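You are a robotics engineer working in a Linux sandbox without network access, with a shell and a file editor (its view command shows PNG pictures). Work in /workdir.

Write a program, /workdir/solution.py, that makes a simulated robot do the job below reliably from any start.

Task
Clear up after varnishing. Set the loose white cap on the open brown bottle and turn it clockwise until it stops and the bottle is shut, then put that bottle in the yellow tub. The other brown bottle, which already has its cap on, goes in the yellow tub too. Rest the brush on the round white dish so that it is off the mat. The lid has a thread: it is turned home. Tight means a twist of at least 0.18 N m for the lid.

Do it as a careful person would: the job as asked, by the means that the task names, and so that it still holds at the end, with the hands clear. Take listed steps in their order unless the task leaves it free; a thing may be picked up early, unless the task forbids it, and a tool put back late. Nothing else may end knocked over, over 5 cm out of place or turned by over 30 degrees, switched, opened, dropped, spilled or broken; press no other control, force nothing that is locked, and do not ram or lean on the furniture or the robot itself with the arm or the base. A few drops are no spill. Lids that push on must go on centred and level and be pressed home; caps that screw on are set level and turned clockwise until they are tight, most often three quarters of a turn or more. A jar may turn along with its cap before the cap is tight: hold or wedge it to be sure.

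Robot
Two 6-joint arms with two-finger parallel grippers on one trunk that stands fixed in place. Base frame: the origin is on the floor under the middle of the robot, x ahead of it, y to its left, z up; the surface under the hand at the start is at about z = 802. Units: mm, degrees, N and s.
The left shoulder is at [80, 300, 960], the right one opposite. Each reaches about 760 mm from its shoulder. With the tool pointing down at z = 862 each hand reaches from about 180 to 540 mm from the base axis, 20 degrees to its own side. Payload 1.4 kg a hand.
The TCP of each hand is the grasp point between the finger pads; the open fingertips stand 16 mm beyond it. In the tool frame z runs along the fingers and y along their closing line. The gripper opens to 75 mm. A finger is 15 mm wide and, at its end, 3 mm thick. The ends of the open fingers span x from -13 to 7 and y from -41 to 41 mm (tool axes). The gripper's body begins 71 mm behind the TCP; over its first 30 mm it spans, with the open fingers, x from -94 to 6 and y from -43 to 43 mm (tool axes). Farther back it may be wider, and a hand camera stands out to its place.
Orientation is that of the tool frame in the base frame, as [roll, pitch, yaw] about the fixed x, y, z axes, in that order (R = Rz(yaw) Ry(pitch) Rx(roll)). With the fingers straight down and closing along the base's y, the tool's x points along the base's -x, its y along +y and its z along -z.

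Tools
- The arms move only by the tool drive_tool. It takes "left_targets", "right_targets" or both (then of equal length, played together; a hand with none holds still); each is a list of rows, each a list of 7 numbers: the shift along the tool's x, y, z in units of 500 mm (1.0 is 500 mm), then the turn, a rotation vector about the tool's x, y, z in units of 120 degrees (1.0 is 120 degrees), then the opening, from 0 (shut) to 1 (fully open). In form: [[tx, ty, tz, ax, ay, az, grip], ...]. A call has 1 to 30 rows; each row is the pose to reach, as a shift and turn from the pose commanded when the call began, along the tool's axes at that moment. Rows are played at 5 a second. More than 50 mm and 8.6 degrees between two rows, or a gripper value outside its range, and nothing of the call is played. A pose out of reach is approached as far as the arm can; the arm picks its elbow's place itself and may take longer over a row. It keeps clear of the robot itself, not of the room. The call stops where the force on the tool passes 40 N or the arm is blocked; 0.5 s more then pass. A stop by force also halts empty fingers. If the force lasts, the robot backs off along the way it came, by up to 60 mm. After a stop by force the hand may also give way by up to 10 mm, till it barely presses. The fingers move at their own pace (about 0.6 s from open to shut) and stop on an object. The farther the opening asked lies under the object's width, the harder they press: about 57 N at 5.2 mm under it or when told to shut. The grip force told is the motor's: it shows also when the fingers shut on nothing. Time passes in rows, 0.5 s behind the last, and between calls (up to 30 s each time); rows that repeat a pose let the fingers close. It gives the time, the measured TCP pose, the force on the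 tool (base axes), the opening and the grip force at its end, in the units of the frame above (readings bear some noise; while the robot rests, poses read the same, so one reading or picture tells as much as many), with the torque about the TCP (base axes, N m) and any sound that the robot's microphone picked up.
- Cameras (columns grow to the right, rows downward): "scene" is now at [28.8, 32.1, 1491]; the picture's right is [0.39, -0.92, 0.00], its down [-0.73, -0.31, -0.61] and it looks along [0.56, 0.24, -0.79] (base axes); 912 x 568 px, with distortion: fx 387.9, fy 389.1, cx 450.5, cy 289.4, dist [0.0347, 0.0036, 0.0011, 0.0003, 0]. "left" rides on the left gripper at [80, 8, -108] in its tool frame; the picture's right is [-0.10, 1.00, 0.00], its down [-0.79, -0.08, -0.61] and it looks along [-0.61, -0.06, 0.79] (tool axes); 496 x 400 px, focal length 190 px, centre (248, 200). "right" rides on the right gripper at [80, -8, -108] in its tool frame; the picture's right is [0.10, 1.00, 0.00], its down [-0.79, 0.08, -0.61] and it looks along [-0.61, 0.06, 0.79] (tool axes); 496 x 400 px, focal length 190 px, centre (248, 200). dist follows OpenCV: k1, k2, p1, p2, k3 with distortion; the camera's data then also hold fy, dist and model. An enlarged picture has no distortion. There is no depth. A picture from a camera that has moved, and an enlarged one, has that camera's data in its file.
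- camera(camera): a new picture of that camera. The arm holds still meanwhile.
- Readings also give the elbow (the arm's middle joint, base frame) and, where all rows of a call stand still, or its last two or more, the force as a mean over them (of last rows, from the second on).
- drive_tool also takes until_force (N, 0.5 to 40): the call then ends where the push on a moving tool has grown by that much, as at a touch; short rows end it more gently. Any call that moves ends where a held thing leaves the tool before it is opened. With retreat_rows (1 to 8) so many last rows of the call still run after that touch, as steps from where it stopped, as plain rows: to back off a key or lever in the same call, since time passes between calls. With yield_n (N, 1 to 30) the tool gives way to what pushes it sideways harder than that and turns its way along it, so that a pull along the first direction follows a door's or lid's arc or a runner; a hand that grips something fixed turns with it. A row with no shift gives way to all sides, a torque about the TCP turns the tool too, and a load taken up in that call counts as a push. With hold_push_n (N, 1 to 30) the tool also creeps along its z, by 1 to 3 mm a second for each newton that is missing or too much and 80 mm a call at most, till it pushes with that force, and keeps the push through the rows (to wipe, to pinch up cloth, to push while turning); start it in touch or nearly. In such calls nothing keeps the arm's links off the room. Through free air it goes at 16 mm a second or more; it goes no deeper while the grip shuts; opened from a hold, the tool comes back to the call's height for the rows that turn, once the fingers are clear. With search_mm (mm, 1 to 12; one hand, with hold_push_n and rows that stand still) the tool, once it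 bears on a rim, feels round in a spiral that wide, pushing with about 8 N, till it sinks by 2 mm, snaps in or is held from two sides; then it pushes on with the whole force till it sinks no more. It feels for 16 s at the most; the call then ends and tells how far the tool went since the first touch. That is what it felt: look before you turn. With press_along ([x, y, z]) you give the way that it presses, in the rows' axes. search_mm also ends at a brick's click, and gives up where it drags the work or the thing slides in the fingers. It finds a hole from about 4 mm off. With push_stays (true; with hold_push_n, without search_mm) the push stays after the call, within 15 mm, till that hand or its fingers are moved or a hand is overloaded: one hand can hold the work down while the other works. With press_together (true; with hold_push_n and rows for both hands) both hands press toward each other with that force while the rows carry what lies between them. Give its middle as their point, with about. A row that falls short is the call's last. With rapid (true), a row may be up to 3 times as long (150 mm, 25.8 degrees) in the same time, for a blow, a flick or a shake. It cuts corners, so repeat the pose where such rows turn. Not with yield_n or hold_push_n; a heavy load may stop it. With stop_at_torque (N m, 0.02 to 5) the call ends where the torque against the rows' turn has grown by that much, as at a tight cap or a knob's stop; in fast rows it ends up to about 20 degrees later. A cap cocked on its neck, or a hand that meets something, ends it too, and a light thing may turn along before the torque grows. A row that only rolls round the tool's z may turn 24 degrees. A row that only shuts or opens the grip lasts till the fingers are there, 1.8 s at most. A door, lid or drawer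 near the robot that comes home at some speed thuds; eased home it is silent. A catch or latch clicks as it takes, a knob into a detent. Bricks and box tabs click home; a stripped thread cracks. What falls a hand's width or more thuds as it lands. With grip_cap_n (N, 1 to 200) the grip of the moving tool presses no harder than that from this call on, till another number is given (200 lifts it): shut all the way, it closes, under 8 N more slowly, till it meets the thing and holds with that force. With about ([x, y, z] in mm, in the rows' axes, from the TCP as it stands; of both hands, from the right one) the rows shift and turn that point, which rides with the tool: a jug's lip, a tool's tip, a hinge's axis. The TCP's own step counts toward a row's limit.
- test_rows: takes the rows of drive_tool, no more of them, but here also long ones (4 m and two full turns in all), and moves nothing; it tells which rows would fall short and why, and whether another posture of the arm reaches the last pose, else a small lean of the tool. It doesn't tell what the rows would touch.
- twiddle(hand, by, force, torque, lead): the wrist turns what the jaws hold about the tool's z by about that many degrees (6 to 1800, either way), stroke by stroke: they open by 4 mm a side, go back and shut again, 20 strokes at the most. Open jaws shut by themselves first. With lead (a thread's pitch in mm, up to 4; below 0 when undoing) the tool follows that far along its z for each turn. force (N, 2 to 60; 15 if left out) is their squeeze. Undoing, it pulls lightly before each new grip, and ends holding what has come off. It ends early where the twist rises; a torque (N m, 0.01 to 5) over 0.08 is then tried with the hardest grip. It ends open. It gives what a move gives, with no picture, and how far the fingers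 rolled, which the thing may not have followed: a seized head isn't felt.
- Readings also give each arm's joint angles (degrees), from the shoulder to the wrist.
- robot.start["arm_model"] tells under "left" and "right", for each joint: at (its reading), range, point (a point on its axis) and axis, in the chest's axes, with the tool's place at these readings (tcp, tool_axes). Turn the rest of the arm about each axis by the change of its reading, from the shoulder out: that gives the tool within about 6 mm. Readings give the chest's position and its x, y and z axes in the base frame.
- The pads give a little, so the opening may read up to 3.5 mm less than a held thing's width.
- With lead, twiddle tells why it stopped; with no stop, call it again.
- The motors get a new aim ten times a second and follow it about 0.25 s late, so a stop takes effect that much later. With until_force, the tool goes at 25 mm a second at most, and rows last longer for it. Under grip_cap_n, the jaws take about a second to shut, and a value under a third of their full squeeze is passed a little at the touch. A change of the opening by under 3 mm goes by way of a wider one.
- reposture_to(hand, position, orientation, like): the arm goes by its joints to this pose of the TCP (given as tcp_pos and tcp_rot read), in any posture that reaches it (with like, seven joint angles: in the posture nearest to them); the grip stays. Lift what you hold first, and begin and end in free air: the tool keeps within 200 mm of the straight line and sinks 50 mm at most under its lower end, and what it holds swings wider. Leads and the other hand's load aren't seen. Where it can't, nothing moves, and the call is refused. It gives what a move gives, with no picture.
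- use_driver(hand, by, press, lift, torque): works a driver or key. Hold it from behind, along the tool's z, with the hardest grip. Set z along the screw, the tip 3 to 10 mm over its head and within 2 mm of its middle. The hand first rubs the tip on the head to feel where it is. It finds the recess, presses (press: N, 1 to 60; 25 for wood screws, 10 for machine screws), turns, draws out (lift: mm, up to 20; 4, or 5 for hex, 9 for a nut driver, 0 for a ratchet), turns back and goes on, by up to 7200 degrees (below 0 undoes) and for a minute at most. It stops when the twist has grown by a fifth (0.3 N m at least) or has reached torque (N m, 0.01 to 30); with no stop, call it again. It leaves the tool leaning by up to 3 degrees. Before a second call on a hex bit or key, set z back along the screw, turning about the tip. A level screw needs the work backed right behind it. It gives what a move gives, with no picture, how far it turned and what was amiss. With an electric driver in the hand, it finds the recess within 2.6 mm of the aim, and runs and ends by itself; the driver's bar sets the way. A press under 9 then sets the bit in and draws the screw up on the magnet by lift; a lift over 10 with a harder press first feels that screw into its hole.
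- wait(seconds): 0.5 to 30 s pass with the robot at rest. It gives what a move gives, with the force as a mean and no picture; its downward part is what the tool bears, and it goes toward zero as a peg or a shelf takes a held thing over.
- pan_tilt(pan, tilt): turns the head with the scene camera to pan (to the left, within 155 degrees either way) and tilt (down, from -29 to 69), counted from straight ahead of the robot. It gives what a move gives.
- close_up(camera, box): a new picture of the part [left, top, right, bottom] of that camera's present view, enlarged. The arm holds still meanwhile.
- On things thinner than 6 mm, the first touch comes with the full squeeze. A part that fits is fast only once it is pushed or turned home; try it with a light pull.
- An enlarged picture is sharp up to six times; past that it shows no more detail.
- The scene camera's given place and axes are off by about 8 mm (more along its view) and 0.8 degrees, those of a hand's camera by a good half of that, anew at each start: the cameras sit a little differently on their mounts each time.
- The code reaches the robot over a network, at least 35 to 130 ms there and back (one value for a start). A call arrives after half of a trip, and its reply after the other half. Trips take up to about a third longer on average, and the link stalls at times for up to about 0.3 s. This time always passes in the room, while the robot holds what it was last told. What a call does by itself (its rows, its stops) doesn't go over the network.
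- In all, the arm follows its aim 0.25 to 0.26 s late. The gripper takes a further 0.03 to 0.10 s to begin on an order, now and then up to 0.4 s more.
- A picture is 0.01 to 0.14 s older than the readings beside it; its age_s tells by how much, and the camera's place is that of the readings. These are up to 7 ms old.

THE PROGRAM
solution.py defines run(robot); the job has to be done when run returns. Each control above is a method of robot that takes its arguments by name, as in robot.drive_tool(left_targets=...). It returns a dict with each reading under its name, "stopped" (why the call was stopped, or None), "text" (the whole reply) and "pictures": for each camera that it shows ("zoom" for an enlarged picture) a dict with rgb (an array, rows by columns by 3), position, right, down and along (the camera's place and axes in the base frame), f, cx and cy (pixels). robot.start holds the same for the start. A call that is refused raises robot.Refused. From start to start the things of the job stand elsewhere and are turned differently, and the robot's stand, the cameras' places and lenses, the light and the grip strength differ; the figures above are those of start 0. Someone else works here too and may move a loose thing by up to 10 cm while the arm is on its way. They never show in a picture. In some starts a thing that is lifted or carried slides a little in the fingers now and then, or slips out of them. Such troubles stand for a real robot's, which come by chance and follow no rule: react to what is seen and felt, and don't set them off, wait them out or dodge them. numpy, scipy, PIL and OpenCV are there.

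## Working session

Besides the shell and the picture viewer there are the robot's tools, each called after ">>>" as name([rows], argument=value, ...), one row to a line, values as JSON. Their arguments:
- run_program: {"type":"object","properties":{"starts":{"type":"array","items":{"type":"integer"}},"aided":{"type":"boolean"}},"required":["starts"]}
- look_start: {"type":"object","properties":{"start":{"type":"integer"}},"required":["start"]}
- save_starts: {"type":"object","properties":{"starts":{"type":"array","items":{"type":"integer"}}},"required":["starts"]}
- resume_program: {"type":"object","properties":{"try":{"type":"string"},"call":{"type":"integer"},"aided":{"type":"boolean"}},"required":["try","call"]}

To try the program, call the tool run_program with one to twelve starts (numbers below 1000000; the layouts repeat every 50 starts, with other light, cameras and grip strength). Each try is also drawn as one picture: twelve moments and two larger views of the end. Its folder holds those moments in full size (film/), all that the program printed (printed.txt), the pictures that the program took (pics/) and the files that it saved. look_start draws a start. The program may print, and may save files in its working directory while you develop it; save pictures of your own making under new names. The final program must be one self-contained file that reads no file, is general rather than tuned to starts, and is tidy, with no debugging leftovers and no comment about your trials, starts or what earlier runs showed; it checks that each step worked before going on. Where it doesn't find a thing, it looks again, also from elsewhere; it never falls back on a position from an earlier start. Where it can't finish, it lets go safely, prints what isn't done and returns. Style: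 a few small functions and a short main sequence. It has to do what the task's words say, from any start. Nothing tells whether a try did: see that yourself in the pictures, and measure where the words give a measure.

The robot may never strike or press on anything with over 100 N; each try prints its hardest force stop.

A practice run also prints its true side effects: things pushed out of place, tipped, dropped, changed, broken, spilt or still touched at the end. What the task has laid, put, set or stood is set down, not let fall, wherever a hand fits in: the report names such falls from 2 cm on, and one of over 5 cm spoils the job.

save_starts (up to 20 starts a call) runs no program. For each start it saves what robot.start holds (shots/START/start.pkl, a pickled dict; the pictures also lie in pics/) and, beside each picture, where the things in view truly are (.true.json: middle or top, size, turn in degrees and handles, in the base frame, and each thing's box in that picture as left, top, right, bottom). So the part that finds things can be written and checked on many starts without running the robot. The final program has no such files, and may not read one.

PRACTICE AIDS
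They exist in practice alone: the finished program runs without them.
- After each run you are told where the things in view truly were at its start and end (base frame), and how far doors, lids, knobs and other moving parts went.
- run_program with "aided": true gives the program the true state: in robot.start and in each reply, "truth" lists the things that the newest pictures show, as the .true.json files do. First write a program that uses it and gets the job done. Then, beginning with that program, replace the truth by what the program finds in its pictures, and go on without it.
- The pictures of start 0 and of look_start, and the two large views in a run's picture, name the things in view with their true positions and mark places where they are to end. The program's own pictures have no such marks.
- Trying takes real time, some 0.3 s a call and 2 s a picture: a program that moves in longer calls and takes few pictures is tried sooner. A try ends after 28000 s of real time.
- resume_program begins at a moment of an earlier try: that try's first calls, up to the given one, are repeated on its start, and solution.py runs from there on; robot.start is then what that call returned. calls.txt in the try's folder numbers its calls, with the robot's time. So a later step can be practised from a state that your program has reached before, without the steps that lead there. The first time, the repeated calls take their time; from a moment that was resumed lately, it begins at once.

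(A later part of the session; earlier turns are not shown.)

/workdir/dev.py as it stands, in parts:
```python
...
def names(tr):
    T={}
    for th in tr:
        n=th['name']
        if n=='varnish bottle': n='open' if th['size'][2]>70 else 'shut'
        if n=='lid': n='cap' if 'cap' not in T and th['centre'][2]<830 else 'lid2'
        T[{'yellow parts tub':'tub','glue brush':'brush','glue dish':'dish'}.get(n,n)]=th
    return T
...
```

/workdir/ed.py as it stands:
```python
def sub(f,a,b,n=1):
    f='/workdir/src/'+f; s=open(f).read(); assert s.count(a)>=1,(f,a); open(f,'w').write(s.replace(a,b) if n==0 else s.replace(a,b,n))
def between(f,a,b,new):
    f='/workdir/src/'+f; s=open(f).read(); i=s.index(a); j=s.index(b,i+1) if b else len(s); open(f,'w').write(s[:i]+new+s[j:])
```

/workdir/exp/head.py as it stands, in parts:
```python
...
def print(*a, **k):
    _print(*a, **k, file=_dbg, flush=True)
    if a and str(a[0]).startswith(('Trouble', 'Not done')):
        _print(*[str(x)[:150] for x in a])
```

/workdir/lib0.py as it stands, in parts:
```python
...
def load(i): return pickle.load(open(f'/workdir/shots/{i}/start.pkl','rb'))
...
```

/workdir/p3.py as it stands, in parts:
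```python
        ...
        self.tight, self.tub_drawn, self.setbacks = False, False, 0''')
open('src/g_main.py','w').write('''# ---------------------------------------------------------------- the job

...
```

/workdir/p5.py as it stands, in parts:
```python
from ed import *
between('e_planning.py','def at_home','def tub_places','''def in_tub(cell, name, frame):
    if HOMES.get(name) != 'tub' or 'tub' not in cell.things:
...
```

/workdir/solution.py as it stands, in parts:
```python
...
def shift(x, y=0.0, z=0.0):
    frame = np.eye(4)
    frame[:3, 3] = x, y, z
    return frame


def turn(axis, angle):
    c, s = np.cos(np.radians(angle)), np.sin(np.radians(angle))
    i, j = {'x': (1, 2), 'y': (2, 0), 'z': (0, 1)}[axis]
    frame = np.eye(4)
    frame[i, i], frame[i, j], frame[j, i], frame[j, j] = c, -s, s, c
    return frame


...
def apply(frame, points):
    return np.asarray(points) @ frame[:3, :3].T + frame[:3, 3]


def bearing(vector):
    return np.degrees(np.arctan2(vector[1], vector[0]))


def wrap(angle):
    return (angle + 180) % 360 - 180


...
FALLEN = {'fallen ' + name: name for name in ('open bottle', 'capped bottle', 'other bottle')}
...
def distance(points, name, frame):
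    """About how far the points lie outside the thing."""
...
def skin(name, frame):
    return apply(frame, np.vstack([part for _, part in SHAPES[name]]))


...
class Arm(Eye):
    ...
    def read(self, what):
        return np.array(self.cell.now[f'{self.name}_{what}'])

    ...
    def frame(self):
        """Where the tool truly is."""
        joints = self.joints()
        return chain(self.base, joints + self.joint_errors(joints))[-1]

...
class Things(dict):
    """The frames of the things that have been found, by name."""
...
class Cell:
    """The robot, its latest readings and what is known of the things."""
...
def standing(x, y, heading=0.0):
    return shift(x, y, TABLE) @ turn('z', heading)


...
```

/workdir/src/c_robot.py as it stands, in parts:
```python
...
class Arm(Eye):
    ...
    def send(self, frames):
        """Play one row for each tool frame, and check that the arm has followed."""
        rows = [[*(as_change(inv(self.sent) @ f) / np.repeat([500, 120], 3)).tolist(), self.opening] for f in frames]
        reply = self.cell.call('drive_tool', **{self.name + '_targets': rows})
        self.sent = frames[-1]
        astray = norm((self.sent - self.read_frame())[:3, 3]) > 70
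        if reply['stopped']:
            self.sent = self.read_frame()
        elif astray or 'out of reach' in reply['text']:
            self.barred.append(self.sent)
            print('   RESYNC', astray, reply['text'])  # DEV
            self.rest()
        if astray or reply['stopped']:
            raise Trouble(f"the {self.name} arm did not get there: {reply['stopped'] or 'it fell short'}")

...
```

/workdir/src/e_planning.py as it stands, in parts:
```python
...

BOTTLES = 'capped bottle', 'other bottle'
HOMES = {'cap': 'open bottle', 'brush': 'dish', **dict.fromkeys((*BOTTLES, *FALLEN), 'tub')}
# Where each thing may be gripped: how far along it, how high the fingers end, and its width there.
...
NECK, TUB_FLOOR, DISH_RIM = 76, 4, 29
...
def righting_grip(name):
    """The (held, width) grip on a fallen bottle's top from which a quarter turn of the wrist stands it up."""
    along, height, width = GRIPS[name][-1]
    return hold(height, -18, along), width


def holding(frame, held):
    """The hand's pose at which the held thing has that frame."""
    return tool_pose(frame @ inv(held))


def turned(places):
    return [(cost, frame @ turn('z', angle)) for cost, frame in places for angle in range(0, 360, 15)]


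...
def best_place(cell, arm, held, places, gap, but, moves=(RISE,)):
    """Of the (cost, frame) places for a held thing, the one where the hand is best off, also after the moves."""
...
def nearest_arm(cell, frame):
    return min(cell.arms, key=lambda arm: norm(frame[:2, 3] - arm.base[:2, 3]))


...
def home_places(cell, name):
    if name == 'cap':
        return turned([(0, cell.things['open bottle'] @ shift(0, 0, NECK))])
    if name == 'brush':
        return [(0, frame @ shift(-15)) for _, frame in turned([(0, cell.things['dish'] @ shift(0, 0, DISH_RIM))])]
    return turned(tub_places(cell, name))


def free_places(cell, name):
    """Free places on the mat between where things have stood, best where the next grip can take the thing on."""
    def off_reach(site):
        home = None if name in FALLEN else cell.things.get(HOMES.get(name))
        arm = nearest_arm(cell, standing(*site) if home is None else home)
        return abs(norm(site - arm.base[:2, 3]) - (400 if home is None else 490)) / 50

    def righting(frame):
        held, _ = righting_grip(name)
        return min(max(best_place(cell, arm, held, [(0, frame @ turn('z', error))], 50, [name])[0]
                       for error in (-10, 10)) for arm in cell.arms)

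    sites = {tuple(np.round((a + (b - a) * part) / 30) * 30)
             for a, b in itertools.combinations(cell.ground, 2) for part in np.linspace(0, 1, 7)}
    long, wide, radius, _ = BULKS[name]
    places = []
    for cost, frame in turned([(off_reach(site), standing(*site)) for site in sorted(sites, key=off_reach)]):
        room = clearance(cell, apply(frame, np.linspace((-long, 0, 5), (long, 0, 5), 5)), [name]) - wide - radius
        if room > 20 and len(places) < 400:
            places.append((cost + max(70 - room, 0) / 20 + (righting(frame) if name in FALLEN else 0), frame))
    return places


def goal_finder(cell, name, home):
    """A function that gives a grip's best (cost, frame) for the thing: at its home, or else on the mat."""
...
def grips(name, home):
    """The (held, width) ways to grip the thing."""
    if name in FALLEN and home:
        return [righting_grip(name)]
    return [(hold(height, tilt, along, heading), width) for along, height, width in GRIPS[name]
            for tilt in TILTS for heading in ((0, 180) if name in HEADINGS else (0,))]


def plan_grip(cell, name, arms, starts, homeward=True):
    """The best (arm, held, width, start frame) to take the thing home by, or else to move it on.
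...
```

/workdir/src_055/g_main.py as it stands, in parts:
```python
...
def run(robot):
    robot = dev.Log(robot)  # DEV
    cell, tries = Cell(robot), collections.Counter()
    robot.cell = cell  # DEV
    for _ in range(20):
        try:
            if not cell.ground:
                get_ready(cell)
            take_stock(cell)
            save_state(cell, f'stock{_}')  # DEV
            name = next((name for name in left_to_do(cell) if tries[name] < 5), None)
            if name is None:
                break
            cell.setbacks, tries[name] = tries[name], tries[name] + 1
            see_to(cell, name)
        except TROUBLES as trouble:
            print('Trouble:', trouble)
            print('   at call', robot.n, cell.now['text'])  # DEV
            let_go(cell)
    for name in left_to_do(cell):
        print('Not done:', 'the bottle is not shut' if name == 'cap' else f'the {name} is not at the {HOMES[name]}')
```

```bash
cd /workdir && python3 - <<'E'
from ed import *
between('e_planning.py','    def off_reach(site):','    sites = {','''    def reach(site):
        return site - nearest_arm(cell, standing(*site) if home is None else home).base[:2, 3]

    def off_reach(site):
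        return abs(norm(reach(site)) - (400 if home is None else 490)) / 50

    def askew(frame):
        """A fallen bottle should lie so that it can be stood up, and the brush with its handle toward the arm."""
        if name not in FALLEN:
            return (name == 'brush') * abs(wrap(bearing(frame[:, 0]) - bearing(reach(frame[:2, 3])))) / 20
        held, _ = righting_grip(name)
        return min(max(best_place(cell, arm, held, [(0, frame @ turn('z', error))], 50, [name])[0]
                       for error in (-10, 10)) for arm in cell.arms)

    home = None if name in FALLEN else cell.things.get(HOMES.get(name))
''')
sub('e_planning.py',"(righting(frame) if name in FALLEN else 0)","askew(frame)")
sub('g_main.py',"range(20)","range(30)")
sub('g_main.py',"tries[name] < 5","tries[name] < 8")
E
./final.sh && cp solution.py cand.py
for r in 054_start214 054_start222 055_start46; do grep -n reposture runs/$r/calls.txt | tail -1; tail -1 runs/$r/calls.txt; done
cat > t71.py <<'E'
import sys, json, glob, time, numpy as np, importlib
S=importlib.import_module(sys.argv[1])
from numpy.linalg import norm
import dev
np.set_printoptions(precision=0,suppress=True,linewidth=200)
N={'open':'open bottle','shut':'other bottle'}
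L=[]
for k in range(40):
    T={}
    for f in glob.glob(f'shots/{k}/pics/*.true.json'):
        j=json.load(open(f)); j=j if isinstance(j,list) else j.get('things',j)
        T.update(dev.names(j))
    T={N.get(n,n):(*t['centre'][:2],t['yaw']) for n,t in T.items() if N.get(n,n) in S.THINGS}
    if len(T)==6: L.append(T)
def lay(o,t,b,br,d,c): return {'open bottle':o+(0,),'tub':t,'other bottle':b+(0,),'brush':br,'dish':d+(0,),'cap':c+(0,)}
EXTRA=[lay((495,-150),(526,-12,-97),(295,-20),(342,135,13),(526,160),(415,-260)),lay((554,-59),(772,-48,-82),(589,80),(538,283,-121),(775,359),(709,-160)),
 lay((485,-354),(625,-138,-33),(460,-219),(379,-87,72),(570,11),(580,-459)),lay((496,49),(670,185,127),(460,260),(407,406,140),(716,472),(580,20)),lay((421,-158),(555,-201,-174),(360,-119),(303,92,-159),(503,235),(480,-359))]
class R: start={f'{s}_{k}':v for s in('left','right') for k,v in(('tcp_pos',[300,0,900]),('tcp_rot',[180,0,180]))}
def sim(T,rng):
    c=S.Cell(R); c.things=S.Things({n:S.standing(x,y,h if n in S.HEADINGS else 0) for n,(x,y,h) in T.items()})
    c.ground=[f[:2,3].copy() for f in c.things.values()]+list(S.NEAR_GROUND); c.right_limit=min([-400]+[y-25 for _,y in c.ground])-S.FIXTURE_GAP
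    log=[]
    for name in ('cap','capped bottle','other bottle','brush'):
        if name=='capped bottle':
            c.things[name]=c.things.pop('open bottle'); c.things.pop('cap')
        for k in range(9):
            c.setbacks=k//3
            starts=[(0,c.things[name])] if name in S.HEADINGS else S.turned([(0,c.things[name])])
            try: arm,held,width,start=S.plan_grip(c,name,c.arms,starts)
            except S.Trouble as e: log.append(f'NOGRIP:{name}'); break
            c.things.pop(name)
            cost,goal=S.goal_finder(c,name,True)(arm,held,width)
            if cost<=15:
                if name.endswith('bottle') and not c.tub_drawn:
                    tub=c.things['tub']; pull=min(norm((tub-S.nearest_arm(c,tub).base)[:2,3])-S.TUB_REACH,30); c.tub_drawn=True
                    if pull>5:
                        b=(arm.base-tub)[:2,3]; b=S.shift(*b/norm(b)*pull); c.things['tub']=b@tub; goal=b@goal
                c.things[name]=goal; log.append(str(k+1)); break
            _,goal=S.goal_finder(c,name,False)(arm,held,width)
            if goal is None: log.append(f'NOPLACE:{name}'); c.things[name]=start; break
            c.things[name]=goal
        else: log.append(f'LOOP:{name}')
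        if not log[-1].isdigit() and name.endswith('bottle'): c.things.pop(name)
    return log
seed,n=int(sys.argv[2]),int(sys.argv[3]); rng=np.random.default_rng(seed)
if seed==0:
    for T in EXTRA: print('extra',sim(T,rng),flush=True)
t0=time.time(); k=0
while time.time()-t0<n:
    B=(L+EXTRA*3)[rng.integers(len(L)+15)]
    T={m:(x+rng.uniform(-45,45),y+rng.uniform(-45,45),rng.uniform(-180,180)) for m,(x,y,h) in B.items()}
    F={m:S.standing(*v) for m,v in T.items()}
    if any(S.distance(S.apply(F[a],np.linspace((-85,0,5),(85,0,5),12)) if a=='brush' else S.skin(a,F[a]),b,F[b]).min()<22 for a in F for b in F if a!=b): continue
    if min(v[0] for v in T.values())<272 or max(min(norm(np.subtract(v[:2],(60,s))) for s in(300,-300)) for v in T.values())>770: continue
    log=sim(T,rng); k+=1
    if log!=['1']*4: print(log,{m:np.array(v) for m,v in T.items()} if not all(x.isdigit() and int(x)<4 for x in log) else '',flush=True)
print('layouts',len(L),'sims',k)
E
export OMP_NUM_THREADS=1 OPENBLAS_NUM_THREADS=1; (timeout 280 python3 t71.py cand 0 150 > /tmp/s0.txt 2>&1 &  timeout 280 python3 t71.py cand 1 170 > /tmp/s1.txt 2>&1; wait); cat /tmp/s0.txt /tmp/s1.txt | sed 's/array//g'
```

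```text
1542 lines; 164 functions; longest (29, 'find_edges')
unused top []
230:230 366.5 s reposture_to
286 437.3 s close_up
205:205 345.4 s reposture_to
254 408.1 s close_up
203:203 336.4 s reposture_to
247 398.0 s close_up
extra ['1', '1', '1', '1']
extra ['1', '1', '1', '3']
extra ['1', '1', '1', '1']
extra ['1', '1', '1', '2']
extra ['1', '1', '1', '1']
['1', '1', '1', '2'] 
['1', '1', '1', '2'] 
['1', '1', '1', 'LOOP:brush'] {'open bottle': ([537., -70.,  -2.]), 'tub': ([ 770.,  -19., -118.]), 'other bottle': ([ 621.,  115., -153.]), 'brush': ([494., 264., -36.]), 'dish': ([817., 320., 101.]), 'cap': ([ 707., -193.,  -48.])}
['1', '1', '1', 'LOOP:brush'] {'open bottle': ([519., -89., -53.]), 'tub': ([728.,  -9., -94.]), 'other bottle': ([568.,  69., 159.]), 'brush': ([525., 277., -73.]), 'dish': ([ 818.,  347., -150.]), 'cap': ([ 723., -141.,  -46.])}
layouts 39 sims 29
['1', '1', '1', '2'] 
['1', '1', '1', '3'] 
['1', '1', '1', '3'] 
['1', '1', '1', '3'] 
['1', '1', '1', '3'] 
['1', '1', '1', '2'] 
['1', '1', '1', '2'] 
['NOGRIP:cap', '1', '1', '1'] {'open bottle': ([542., -26., -71.]), 'tub': ([756., -38., -89.]), 'other bottle': ([594., 104., -77.]), 'brush': ([536., 290., -49.]), 'dish': ([750., 324.,  24.]), 'cap': ([ 748., -203.,  132.])}
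layouts 39 sims 41
```

```bash
cd /workdir && cat > t72.py <<'E'
import sys
sys.argv=['',sys.argv[1],'5','0']
exec(open('t71.py').read().split("seed,n=")[0])
for r in (700,720,735,750,765,780):
    c=S.Cell(R); c.things=S.Things({'dish':S.standing(60+r,310),'brush':S.standing(500,200,-10)})
    c.ground=[f[:2,3].copy() for f in c.things.values()]+list(S.NEAR_GROUND); c.right_limit=-450
    g=S.goal_finder(c,'brush',True); arm=c.arms[1]; res=[]
    for held,w in S.grips('brush',True):
        a=S.best_place(c,arm,held,[(0,c.things['brush'])],w+24,['brush'])[0]; b=g(arm,held,w)[0]
        if a+b<99: res.append((round(a+b,1),round(a,1),w,round(S.holding(c.things['brush'],held)[4])))
    print(r,sorted(res)[:3])
E
python3 t72.py cand | sed 's/np.float64//g'; python3 - <<'E'
from ed import *
sub('e_planning.py',"""        return [(0, frame @ shift(-15)) for _, frame in turned([(0, cell.things['dish'] @ shift(0, 0, DISH_RIM))])]
""","""        across = turned([(0, cell.things['dish'] @ shift(0, 0, DISH_RIM))])
        return [(cost, frame @ shift(-short)) for _, frame in across for cost, short in ((0, 15), (3, 28))]
""")
E
./final.sh && cp solution.py cand2.py && python3 t72.py cand2 | sed 's/np.float64//g'
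```

```text
700 [((2.4), (1.1), 22, 44), ((5.3), (4.8), 22, 50)]
720 [((4.1), (1.1), 22, 44), ((5.8), (4.8), 22, 50)]
735 [((6.7), (4.8), 22, 50)]
750 [((8.5), (4.8), 22, 50)]
765 []
780 []
1543 lines; 164 functions; longest (29, 'find_edges')
unused top []
700 [((2.4), (1.1), 22, 44), ((5.3), (4.8), 22, 50), ((6.4), (0.5), 22, 37)]
720 [((4.1), (1.1), 22, 44), ((5.8), (4.8), 22, 50)]
735 [((6.7), (4.8), 22, 50), ((7.4), (1.1), 22, 44)]
750 [((8.5), (4.8), 22, 50)]
765 [((11.9), (4.8), 22, 50)]
780 []
```

```bash
cd /workdir && python3 - <<'E'
from ed import *
sub('e_planning.py',"""        across = turned([(0, cell.things['dish'] @ shift(0, 0, DISH_RIM))])
        return [(cost, frame @ shift(-short)) for _, frame in across for cost, short in ((0, 15), (3, 28))]
""","""        return [(0, frame @ shift(-15)) for _, frame in turned([(0, cell.things['dish'] @ shift(0, 0, DISH_RIM))])]
""")
E
./final.sh && md5sum solution.py cand.py && diff final_af7c.py solution.py
```

```text
1542 lines; 164 functions; longest (29, 'find_edges')
unused top []
ac091be79817b0fe90ebebedb2c1b14c  solution.py
ac091be79817b0fe90ebebedb2c1b14c  cand.py
476c476
<         self.sent, self.opening, self.load = self.read_frame(), 1.0, None
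---
>         self.sent, self.opening, self.load, self.barred = self.read_frame(), 1.0, None, []
543a544
>             self.barred.append(self.sent)
903c904,905
< # How far each joint likes to stay from its limits; the front and the top of the robot's own stand.
---
> # How far each joint likes to stay from its limits; how far ahead, or else how high, the wrist and the hand's camera
> # must be to clear the robot's own stand.
905c907
< STAND = 205, 1015
---
> STAND = np.array([(205, 1015), (205, 885)])
950c952
<     """How awkward the tool frame is for the arm: near its limits, twisted, or swung out toward the fixtures."""
---
>     """How awkward the tool frame is: near the arm's limits or the fixtures, twisted, or where the arm fell short."""
954c956
<     if room.min() < 4 or (wrist[0] < STAND[0] and wrist[2] < STAND[1]):
---
>     if room.min() < 4 or (np.array([wrist, (tool @ HAND_CAMERA)[:3, 3]])[:, ::2] < STAND).all(1).any():
958a961
>     barred = any(np.abs(apply(tool - frame, HAND_BULK)).max() < 60 for frame in arm.barred)
960c963
<             + tightness(rightmost - arm.cell.right_limit))
---
>             + tightness(rightmost - arm.cell.right_limit) + 4 * barred)
1032a1036,1038
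>     def reach(site):
>         return site - nearest_arm(cell, standing(*site) if home is None else home).base[:2, 3]
> 
1034,1036c1040
<         home = None if name in FALLEN else cell.things.get(HOMES.get(name))
<         arm = nearest_arm(cell, standing(*site) if home is None else home)
<         return abs(norm(site - arm.base[:2, 3]) - (400 if home is None else 490)) / 50
---
>         return abs(norm(reach(site)) - (400 if home is None else 490)) / 50
1038c1042,1045
<     def righting(frame):
---
>     def askew(frame):
>         """A fallen bottle should lie so that it can be stood up, and the brush with its handle toward the arm."""
>         if name not in FALLEN:
>             return (name == 'brush') * abs(wrap(bearing(frame[:, 0]) - bearing(reach(frame[:2, 3])))) / 20
1042a1050
>     home = None if name in FALLEN else cell.things.get(HOMES.get(name))
1050c1058
<             places.append((cost + max(70 - room, 0) / 20 + (righting(frame) if name in FALLEN else 0), frame))
---
>             places.append((cost + max(70 - room, 0) / 20 + askew(frame), frame))
1519c1527
<     for _ in range(20):
---
>     for _ in range(30):
1524c1532
<             name = next((name for name in left_to_do(cell) if tries[name] < 5), None)
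---
>             name = next((name for name in left_to_do(cell) if tries[name] < 8), None)
```

>>> run_program(starts=[47,49,97,99,147,149,96,264,272,94,98,92])

```text
start 47: the program ran to its end; ended at 440 s after 292 calls; force stops 0; side effects: none; picture: runs/057_start47/film.png
truly, at the start (base frame, mm): varnish bottle middle [495.0, -150.0, 839.0], turned 2.0 degrees; yellow parts tub middle [526.0, -12.0, 829.0], turned -97.0 degrees; varnish bottle middle [295.0, -20.0, 835.0], turned -90.0 degrees; glue brush middle [342.0, 135.0, 808.0], turned 13.0 degrees; glue dish middle [526.0, 160.0, 816.0], turned -134.0 degrees; lid middle [415.0, -260.0, 807.0], turned -90.0 degrees; lid middle [295.0, -20.0, 867.0], turned -90.0 degrees; long spacer block middle [570.0, -536.0, 825.0], turned -90.0 degrees; taped riser block middle [602.0, 562.0, 881.0], turned -90.0 degrees; short stop block middle [585.0, 638.0, 980.0], turned -110.0 degrees
truly, at the end (base frame, mm): varnish bottle middle [528.0, -47.0, 843.0], turned 5.0 degrees; yellow parts tub middle [526.0, -12.0, 829.0], turned -97.0 degrees; varnish bottle middle [510.0, 27.0, 839.0], turned -51.0 degrees; glue brush middle [508.0, 167.0, 835.0], turned -16.0 degrees; glue dish middle [526.0, 160.0, 816.0], turned -134.0 degrees; lid middle [528.0, -47.0, 879.0], turned 63.0 degrees; long spacer block middle [570.0, -536.0, 825.0], turned -90.0 degrees; lid middle [510.0, 27.0, 871.0], turned -51.0 degrees; short stop block middle [585.0, 638.0, 980.0], turned -110.0 degrees

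start 49: the program ran to its end; ended at 490 s after 450 calls; force stops 0; side effects: none; picture: runs/057_start49/film.png
truly, at the start (base frame, mm): varnish bottle middle [554.0, -59.0, 839.0], turned -10.0 degrees; yellow parts tub middle [772.0, -48.0, 829.0], turned -82.0 degrees; varnish bottle middle [589.0, 80.0, 835.0], turned -90.0 degrees; glue brush middle [538.0, 283.0, 808.0], turned -121.0 degrees; glue dish middle [775.0, 359.0, 816.0], turned -153.0 degrees; lid middle [589.0, 80.0, 867.0], turned -90.0 degrees; lid middle [709.0, -160.0, 807.0], turned -90.0 degrees; taped riser block middle [652.0, 662.0, 881.0], turned -90.0 degrees
truly, at the end (base frame, mm): varnish bottle middle [564.0, -159.0, 821.0], turned 14.0 degrees; yellow parts tub middle [754.0, -52.0, 829.0], turned -90.0 degrees; varnish bottle middle [731.0, -85.0, 839.0], turned -121.0 degrees; glue brush middle [752.0, 361.0, 835.0], turned 0.0 degrees; glue dish middle [775.0, 359.0, 816.0], turned -153.0 degrees; long spacer block middle [620.0, -436.0, 825.0], turned -90.0 degrees
Trouble: the open bottle is not to be seen
Trouble: no hand can get at the fallen open bottle
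Trouble: no hand can get at the fallen open bottle
Trouble: no hand can get at the fallen open bottle
Trouble: no hand can get at the fallen open bottle
Trouble: no hand can get at the fallen open bottle
Trouble: no hand can get at the fallen open bottle
Trouble: no hand can get at the fallen open bottle
Trouble: no hand can get at the fallen open bottle
Trouble: the open bottle is not to be found
Trouble: the open bottle is not to be found
Trouble: the open bottle is not to be found
Trouble: the open bottle is not to be found
Trouble: the open bottle is not to be found
Trouble: the open bottle is not to be found
Trouble: the open bottle is not to be found
Trouble: the capped bottle is not to be found
Trouble: the capped bottle is not to be found
Trouble: the capped bottle is not to be found
Trouble: the capped bottle is not to be found
Trouble: the capped bottle is not to be found
Trouble: the capped bottle is not to be found
Trouble: the capped bottle is not to be found
Trouble: the capped bottle is not to be found
Not done: the fallen open bottle is not at the tub
Not done: the bottle is not shut
Not done: the capped bottle is not at the tub

start 97: the program ran to its end; ended at 435 s after 281 calls; force stops 0; side effects: none; picture: runs/057_start97/film.png
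truly, at the start (base frame, mm): varnish bottle middle [495.0, -150.0, 839.0], turned 2.0 degrees; yellow parts tub middle [526.0, -12.0, 829.0], turned -97.0 degrees; varnish bottle middle [295.0, -20.0, 835.0], turned -90.0 degrees; glue brush middle [342.0, 135.0, 808.0], turned 13.0 degrees; glue dish middle [526.0, 160.0, 816.0], turned -134.0 degrees; lid middle [415.0, -260.0, 807.0], turned -90.0 degrees; lid middle [295.0, -20.0, 867.0], turned -90.0 degrees; long spacer block middle [570.0, -536.0, 825.0], turned -90.0 degrees; taped riser block middle [602.0, 562.0, 881.0], turned -90.0 degrees; short stop block middle [585.0, 638.0, 980.0], turned -110.0 degrees
truly, at the end (base frame, mm): varnish bottle middle [529.0, -49.0, 843.0], turned 15.0 degrees; yellow parts tub middle [526.0, -12.0, 829.0], turned -97.0 degrees; varnish bottle middle [509.0, 27.0, 839.0], turned -52.0 degrees; glue brush middle [511.0, 162.0, 835.0], turned -15.0 degrees; glue dish middle [526.0, 160.0, 816.0], turned -134.0 degrees; lid middle [529.0, -49.0, 879.0], turned 73.0 degrees; lid middle [509.0, 27.0, 871.0], turned -52.0 degrees; long spacer block middle [570.0, -536.0, 825.0], turned -90.0 degrees; short stop block middle [585.0, 638.0, 980.0], turned -110.0 degrees

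start 99: the program ran to its end; ended at 529 s after 320 calls; force stops 0; side effects: none; picture: runs/057_start99/film.png
truly, at the start (base frame, mm): varnish bottle middle [554.0, -59.0, 839.0], turned -10.0 degrees; yellow parts tub middle [772.0, -48.0, 829.0], turned -82.0 degrees; varnish bottle middle [589.0, 80.0, 835.0], turned -90.0 degrees; glue brush middle [538.0, 283.0, 808.0], turned -121.0 degrees; glue dish middle [775.0, 359.0, 816.0], turned -153.0 degrees; lid middle [589.0, 80.0, 867.0], turned -90.0 degrees; lid middle [709.0, -160.0, 807.0], turned -90.0 degrees; taped riser block middle [652.0, 662.0, 881.0], turned -90.0 degrees
truly, at the end (base frame, mm): varnish bottle middle [732.0, -86.0, 843.0], turned -5.0 degrees; yellow parts tub middle [751.0, -50.0, 829.0], turned -86.0 degrees; varnish bottle middle [722.0, -15.0, 839.0], turned -104.0 degrees; glue brush middle [760.0, 360.0, 835.0], turned 0.0 degrees; glue dish middle [775.0, 359.0, 816.0], turned -153.0 degrees; long spacer block middle [620.0, -436.0, 825.0], turned -90.0 degrees

start 147: the program ran to its end; ended at 443 s after 264 calls; force stops 0; side effects: none; picture: runs/057_start147/film.png
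truly, at the start (base frame, mm): varnish bottle middle [495.0, -150.0, 839.0], turned 2.0 degrees; yellow parts tub middle [526.0, -12.0, 829.0], turned -97.0 degrees; varnish bottle middle [295.0, -20.0, 835.0], turned -90.0 degrees; glue brush middle [342.0, 135.0, 808.0], turned 13.0 degrees; glue dish middle [526.0, 160.0, 816.0], turned -134.0 degrees; lid middle [415.0, -260.0, 807.0], turned -90.0 degrees; lid middle [295.0, -20.0, 867.0], turned -90.0 degrees; long spacer block middle [570.0, -536.0, 825.0], turned -90.0 degrees; taped riser block middle [602.0, 562.0, 881.0], turned -90.0 degrees; short stop block middle [585.0, 638.0, 980.0], turned -110.0 degrees
truly, at the end (base frame, mm): varnish bottle middle [530.0, -47.0, 843.0], turned 24.0 degrees; yellow parts tub middle [526.0, -12.0, 829.0], turned -97.0 degrees; varnish bottle middle [508.0, 30.0, 839.0], turned -52.0 degrees; glue brush middle [515.0, 163.0, 835.0], turned -14.0 degrees; glue dish middle [526.0, 160.0, 816.0], turned -134.0 degrees; lid middle [530.0, -47.0, 879.0], turned 81.0 degrees; lid middle [508.0, 30.0, 871.0], turned -52.0 degrees; long spacer block middle [570.0, -536.0, 825.0], turned -90.0 degrees; short stop block middle [585.0, 638.0, 980.0], turned -110.0 degrees

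start 149: the program ran to its end; ended at 595 s after 400 calls; force stops 0; side effects: none; picture: runs/057_start149/film.png
truly, at the start (base frame, mm): varnish bottle middle [554.0, -59.0, 839.0], turned -10.0 degrees; yellow parts tub middle [772.0, -48.0, 829.0], turned -82.0 degrees; varnish bottle middle [589.0, 80.0, 835.0], turned -90.0 degrees; glue brush middle [538.0, 283.0, 808.0], turned -121.0 degrees; glue dish middle [775.0, 359.0, 816.0], turned -153.0 degrees; lid middle [589.0, 80.0, 867.0], turned -90.0 degrees; lid middle [709.0, -160.0, 807.0], turned -90.0 degrees; taped riser block middle [652.0, 662.0, 881.0], turned -90.0 degrees
truly, at the end (base frame, mm): varnish bottle middle [732.0, -87.0, 843.0], turned -17.0 degrees; yellow parts tub middle [753.0, -52.0, 829.0], turned -90.0 degrees; varnish bottle middle [729.0, -22.0, 839.0], turned -105.0 degrees; glue brush middle [757.0, 361.0, 835.0], turned 0.0 degrees; glue dish middle [775.0, 359.0, 816.0], turned -153.0 degrees; long spacer block middle [620.0, -436.0, 825.0], turned -90.0 degrees
Trouble: the cap sits badly in the fingers

start 96: the program ran to its end; ended at 485 s after 340 calls; force stops 1, the hardest at 40 N; side effects: none; picture: runs/057_start96/film.png
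truly, at the start (base frame, mm): varnish bottle middle [410.0, -87.0, 839.0], turned 167.0 degrees; yellow parts tub middle [606.0, -80.0, 829.0], turned -91.0 degrees; varnish bottle middle [460.0, 10.0, 835.0], turned -90.0 degrees; glue brush middle [433.0, 237.0, 808.0], turned 77.0 degrees; glue dish middle [673.0, 166.0, 816.0], turned -129.0 degrees; lid middle [580.0, -230.0, 807.0], turned -90.0 degrees; lid middle [460.0, 10.0, 867.0], turned -90.0 degrees; taped riser block middle [652.0, 462.0, 881.0], turned -90.0 degrees; short stop block middle [635.0, 538.0, 980.0], turned -110.0 degrees; long spacer block middle [620.0, -636.0, 825.0], turned -90.0 degrees
truly, at the end (base frame, mm): varnish bottle middle [494.0, -104.0, 843.0], turned 148.0 degrees; yellow parts tub middle [512.0, -133.0, 829.0], turned -99.0 degrees; varnish bottle middle [513.0, -172.0, 839.0], turned -100.0 degrees; glue brush middle [654.0, 168.0, 835.0], turned -16.0 degrees; glue dish middle [673.0, 166.0, 816.0], turned -129.0 degrees; lid middle [513.0, -172.0, 871.0], turned -100.0 degrees; lid middle [494.0, -104.0, 879.0], turned 87.0 degrees
Trouble: the right arm does not get where it should
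Trouble: the right arm did not get there: stopped in row 2 (right hand): the force on the tool passed its limit at 40 N (the readings are from after the stop); the commanded pose is now the measured one

start 264: the program ran to its end; ended at 435 s after 283 calls; force stops 0; side effects: none; picture: runs/057_start264/film.png
truly, at the start (base frame, mm): varnish bottle middle [471.0, -218.0, 839.0], turned 118.0 degrees; yellow parts tub middle [725.0, -19.0, 829.0], turned -91.0 degrees; varnish bottle middle [460.0, 0.0, 835.0], turned -90.0 degrees; glue brush middle [389.0, 169.0, 808.0], turned 171.0 degrees; glue dish middle [573.0, 347.0, 816.0], turned 164.0 degrees; lid middle [460.0, 0.0, 867.0], turned -90.0 degrees; long spacer block middle [620.0, -336.0, 825.0], turned -90.0 degrees; lid middle [580.0, -240.0, 807.0], turned -90.0 degrees
truly, at the end (base frame, mm): varnish bottle middle [706.0, -51.0, 843.0], turned 160.0 degrees; yellow parts tub middle [725.0, -19.0, 829.0], turned -91.0 degrees; varnish bottle middle [705.0, 12.0, 839.0], turned -120.0 degrees; glue brush middle [584.0, 346.0, 835.0], turned -167.0 degrees; glue dish middle [573.0, 347.0, 816.0], turned 164.0 degrees; long spacer block middle [620.0, -336.0, 825.0], turned -90.0 degrees

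start 272: the program ran to its end; ended at 411 s after 269 calls; force stops 0; side effects: none; picture: runs/057_start272/film.png
truly, at the start (base frame, mm): varnish bottle middle [405.0, -76.0, 839.0], turned 68.0 degrees; yellow parts tub middle [673.0, -86.0, 829.0], turned -123.0 degrees; varnish bottle middle [410.0, -11.0, 835.0], turned -90.0 degrees; glue brush middle [374.0, 165.0, 808.0], turned -121.0 degrees; glue dish middle [568.0, 227.0, 816.0], turned 8.0 degrees; lid middle [530.0, -251.0, 807.0], turned -90.0 degrees; long spacer block middle [570.0, -486.0, 825.0], turned -90.0 degrees; lid middle [410.0, -11.0, 867.0], turned -90.0 degrees; taped riser block middle [602.0, 612.0, 881.0], turned -90.0 degrees; short stop block middle [585.0, 688.0, 980.0], turned -110.0 degrees
truly, at the end (base frame, mm): varnish bottle middle [660.0, -123.0, 843.0], turned 26.0 degrees; yellow parts tub middle [673.0, -86.0, 829.0], turned -123.0 degrees; varnish bottle middle [673.0, -46.0, 839.0], turned -94.0 degrees; glue brush middle [579.0, 221.0, 835.0], turned 167.0 degrees; glue dish middle [568.0, 227.0, 816.0], turned 8.0 degrees; long spacer block middle [570.0, -486.0, 825.0], turned -90.0 degrees

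start 94: the program ran to its end; ended at 498 s after 315 calls; force stops 0; side effects: none; picture: runs/057_start94/film.png
truly, at the start (base frame, mm): varnish bottle middle [485.0, -354.0, 839.0], turned 71.0 degrees; yellow parts tub middle [625.0, -138.0, 829.0], turned -33.0 degrees; varnish bottle middle [460.0, -219.0, 835.0], turned -90.0 degrees; glue brush middle [379.0, -87.0, 808.0], turned 72.0 degrees; glue dish middle [570.0, 11.0, 816.0], turned -90.0 degrees; taped riser block middle [652.0, 562.0, 881.0], turned -90.0 degrees; lid middle [580.0, -459.0, 807.0], turned -90.0 degrees; long spacer block middle [620.0, -536.0, 825.0], turned -90.0 degrees; lid middle [460.0, -219.0, 867.0], turned -90.0 degrees
truly, at the end (base frame, mm): varnish bottle middle [597.0, -109.0, 843.0], turned 92.0 degrees; yellow parts tub middle [625.0, -138.0, 829.0], turned -33.0 degrees; varnish bottle middle [633.0, -169.0, 839.0], turned -34.0 degrees; glue brush middle [576.0, 9.0, 836.0], turned 151.0 degrees; glue dish middle [570.0, 11.0, 816.0], turned -90.0 degrees; lid middle [597.0, -109.0, 879.0], turned 96.0 degrees; lid middle [633.0, -169.0, 871.0], turned -34.0 degrees

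start 98: the program ran to its end; ended at 567 s after 341 calls; force stops 0; side effects: none; picture: runs/057_start98/film.png
truly, at the start (base frame, mm): varnish bottle middle [496.0, 49.0, 839.0], turned 74.0 degrees; yellow parts tub middle [670.0, 185.0, 829.0], turned 127.0 degrees; varnish bottle middle [460.0, 260.0, 835.0], turned -90.0 degrees; glue brush middle [407.0, 406.0, 808.0], turned 140.0 degrees; lid middle [460.0, 260.0, 867.0], turned -90.0 degrees; lid middle [580.0, 20.0, 807.0], turned -90.0 degrees; taped riser block middle [652.0, 662.0, 881.0], turned -90.0 degrees
truly, at the end (base frame, mm): varnish bottle middle [659.0, 218.0, 843.0], turned 94.0 degrees; yellow parts tub middle [670.0, 185.0, 829.0], turned 127.0 degrees; varnish bottle middle [670.0, 142.0, 839.0], turned -128.0 degrees; glue brush middle [696.0, 463.0, 835.0], turned 33.0 degrees; glue dish middle [716.0, 472.0, 816.0], turned -171.0 degrees; long spacer block middle [620.0, -436.0, 825.0], turned -90.0 degrees
Trouble: the left arm did not get there: stopped in row 10 (left hand): the held thing left the tool; the commanded pose is now the measured one

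start 92: the program ran to its end; ended at 415 s after 263 calls; force stops 0; side effects: none; picture: runs/057_start92/film.png
truly, at the start (base frame, mm): varnish bottle middle [421.0, -158.0, 839.0], turned -177.0 degrees; yellow parts tub middle [555.0, -201.0, 829.0], turned -174.0 degrees; varnish bottle middle [360.0, -119.0, 835.0], turned -90.0 degrees; glue brush middle [303.0, 92.0, 808.0], turned -159.0 degrees; glue dish middle [503.0, 235.0, 816.0], turned 51.0 degrees; lid middle [480.0, -359.0, 807.0], turned -90.0 degrees; lid middle [360.0, -119.0, 867.0], turned -90.0 degrees; long spacer block middle [520.0, -436.0, 825.0], turned -90.0 degrees; taped riser block middle [552.0, 662.0, 881.0], turned -90.0 degrees
truly, at the end (base frame, mm): varnish bottle middle [514.0, -191.0, 843.0], turned -157.0 degrees; yellow parts tub middle [555.0, -201.0, 829.0], turned -174.0 degrees; varnish bottle middle [582.0, -212.0, 839.0], turned -158.0 degrees; glue brush middle [514.0, 230.0, 835.0], turned 166.0 degrees; glue dish middle [503.0, 235.0, 816.0], turned 51.0 degrees; lid middle [514.0, -191.0, 879.0], turned 80.0 degrees; long spacer block middle [520.0, -436.0, 825.0], turned -90.0 degrees; lid middle [582.0, -212.0, 871.0], turned -158.0 degrees
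```

View /workdir/runs/057_start49/film.png

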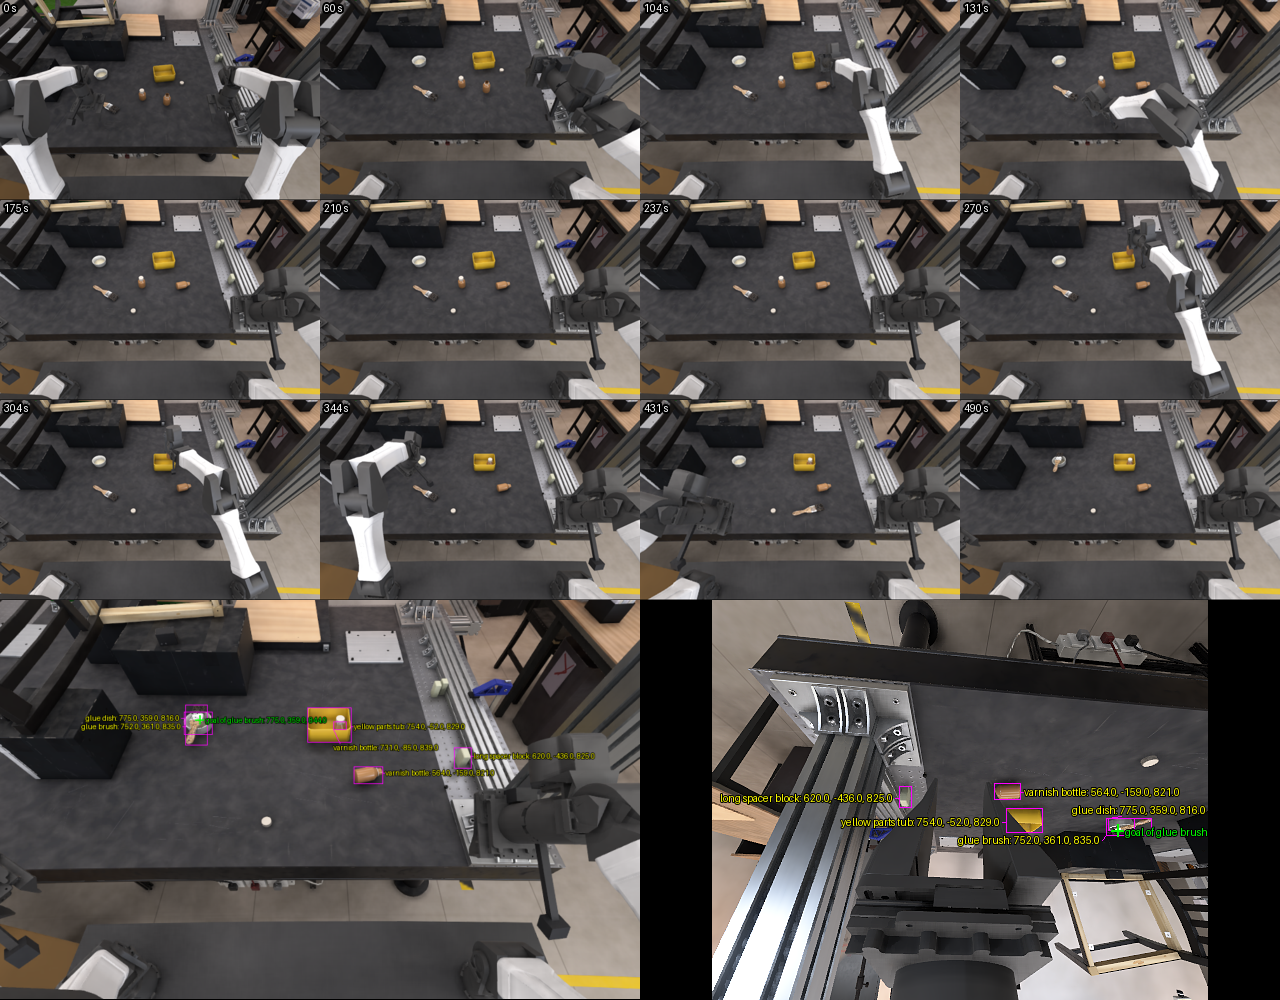

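View /workdir/runs/057_start96/film.png

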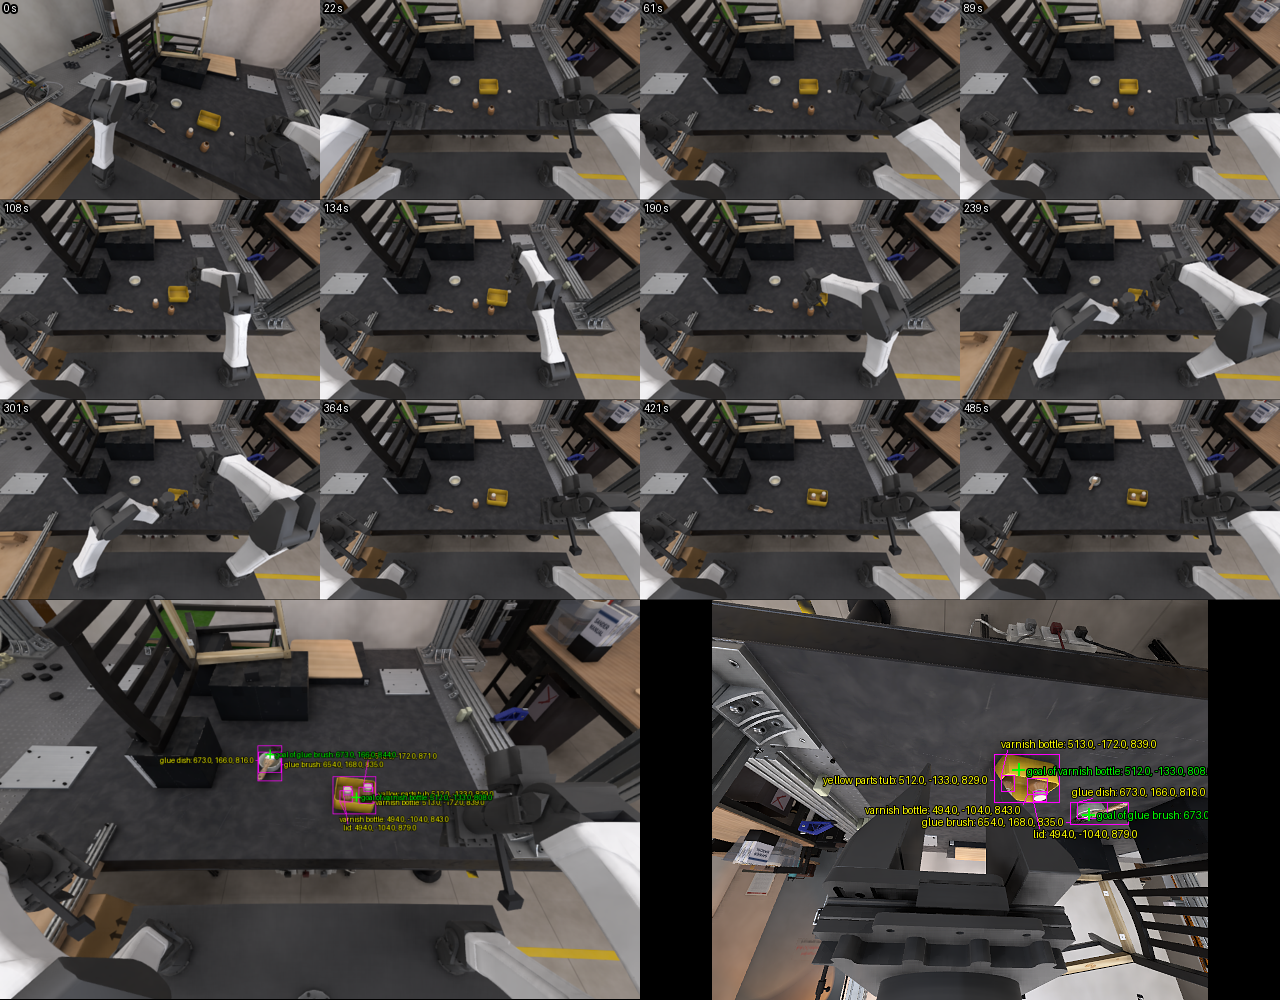

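```bash
cd /workdir; for r in 057_start49 057_start96; do sed -n 44,125p runs/$r/calls.txt | sed 's/drive_tool/D/;s/close_up/z/;s/camera/C/;s/ s / /' | tr '\n' ';'; echo; ls runs/$r/pics | grep png | sed -n 22,75p | tr '\n' ' ' | sed 's/.png//g'; echo; done
```

```text
44 86.0 z;45 86.3 z;46 86.5 z;47 86.7 z;48 88.1 D;49 92.1 D;50 96.1 D;51 96.2 C;52 96.3 z;53 98.8 D;54 98.8 C;55 99.0 z;56 100.8 D;57 101.6 D;58 103.0 D;59 104.2 D;60 106.8 D;61 111.0 D;62 111.0 C;63 111.3 C;64 117.1 D;65 117.1 C;66 117.4 C;67 117.6 C;68 117.8 z;69 118.0 z;70 118.2 z;71 118.5 z;72 119.0 z;73 119.5 z;74 124.4 D;75 128.4 D;76 131.2 D;77 132.8 D;78 134.8 D;79 136.4 D;80 139.4 D;81 140.5 D;82 144.6 D;83 148.5 D;84 149.5 D;85 149.6 C;86 149.7 z;87 149.9 z;88 150.1 z;89 150.3 z;90 150.5 z;91 150.7 z;92 153.0 D;93 154.0 D;94 154.1 C;95 154.2 z;96 154.4 z;97 154.6 z;98 154.8 z;99 155.0 z;100 155.3 z;101 158.6 D;102 159.6 D;103 159.7 C;104 159.8 z;105 160.0 z;106 160.2 z;107 160.5 z;108 160.8 z;109 161.0 z;110 163.8 D;111 164.8 D;112 164.8 C;113 165.0 z;114 165.2 z;115 165.4 z;116 165.7 z;117 166.0 z;118 166.3 z;119 168.9 D;120 169.9 D;121 169.9 C;122 170.1 z;123 170.3 z;124 170.5 z;125 170.7 z;
051_scene 052_zoom 053_zoom 054_zoom 055_zoom 056_zoom 057_zoom 062_right 063_zoom 066_right 067_zoom 076_right 077_scene 079_scene 080_right 081_scene 082_zoom 083_zoom 084_zoom 085_zoom 086_zoom 087_zoom 103_scene 104_zoom 105_zoom 106_zoom 107_zoom 108_zoom 109_zoom 112_scene 113_zoom 114_zoom 115_zoom 116_zoom 117_zoom 118_zoom 121_scene 122_zoom 123_zoom 124_zoom 125_zoom 126_zoom 127_zoom 130_scene 131_zoom 132_zoom 133_zoom 134_zoom 135_zoom 136_zoom 139_scene 140_zoom 141_zoom 142_zoom 
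44 89.1 C;45 89.6 C;46 89.8 z;47 90.0 z;48 90.3 z;49 90.6 z;50 90.8 z;51 91.1 z;52 92.6 D;53 96.2 D;54 99.7 D;55 99.8 C;56 99.9 z;57 102.3 D;58 102.4 C;59 102.5 z;60 105.8 D;61 106.6 D;62 107.4 D;63 108.2 D;64 108.9 D;65 109.7 D;66 110.5 D;67 111.5 D;68 112.4 D;69 115.2 D;70 118.9 D;71 122.5 D;72 123.5 D;73 123.5 C;74 123.7 z;75 124.0 z;76 124.2 z;77 124.4 z;78 124.6 z;79 124.8 z;80 126.4 D;81 130.0 D;82 133.6 D;83 133.7 C;84 133.8 z;85 136.2 D;86 136.3 C;87 136.4 z;88 138.3 D;89 139.0 D;90 139.8 D;91 140.6 D;92 141.3 D;93 142.1 D;94 143.0 D;95 144.1 D;96 145.5 D;97 148.1 D;98 151.9 D;99 155.6 D;100 155.7 C;101 155.8 z;102 157.3 D;103 157.3 C;104 157.4 z;105 159.1 D;106 159.2 C;107 159.4 z;108 162.9 D;109 164.7 D;110 165.4 D;111 166.2 D;112 167.0 D;113 167.8 D;114 168.6 D;115 171.4 D;116 177.2 D;117 180.3 D;118 182.7 D;119 184.7 D;120 189.9 D;121 195.1 D;122 196.8 D;123 198.4 D;124 202.4 D;125 206.3 D;
051_right 054_scene 055_scene 056_zoom 057_zoom 058_zoom 059_zoom 060_zoom 061_zoom 066_right 067_zoom 070_right 071_zoom 088_scene 089_zoom 090_zoom 091_zoom 092_zoom 093_zoom 094_zoom 099_right 100_zoom 102_right 103_zoom 118_right 119_zoom 121_right 122_zoom 124_right 125_zoom 148_right 149_zoom 152_right 159_right 160_zoom 178_right 179_zoom 196_right 197_zoom 215_right 216_zoom 240_right 241_zoom 243_right 244_zoom 264_scene 265_zoom 266_zoom 267_zoom 268_zoom 269_zoom 272_right 273_zoom 275_right 
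```

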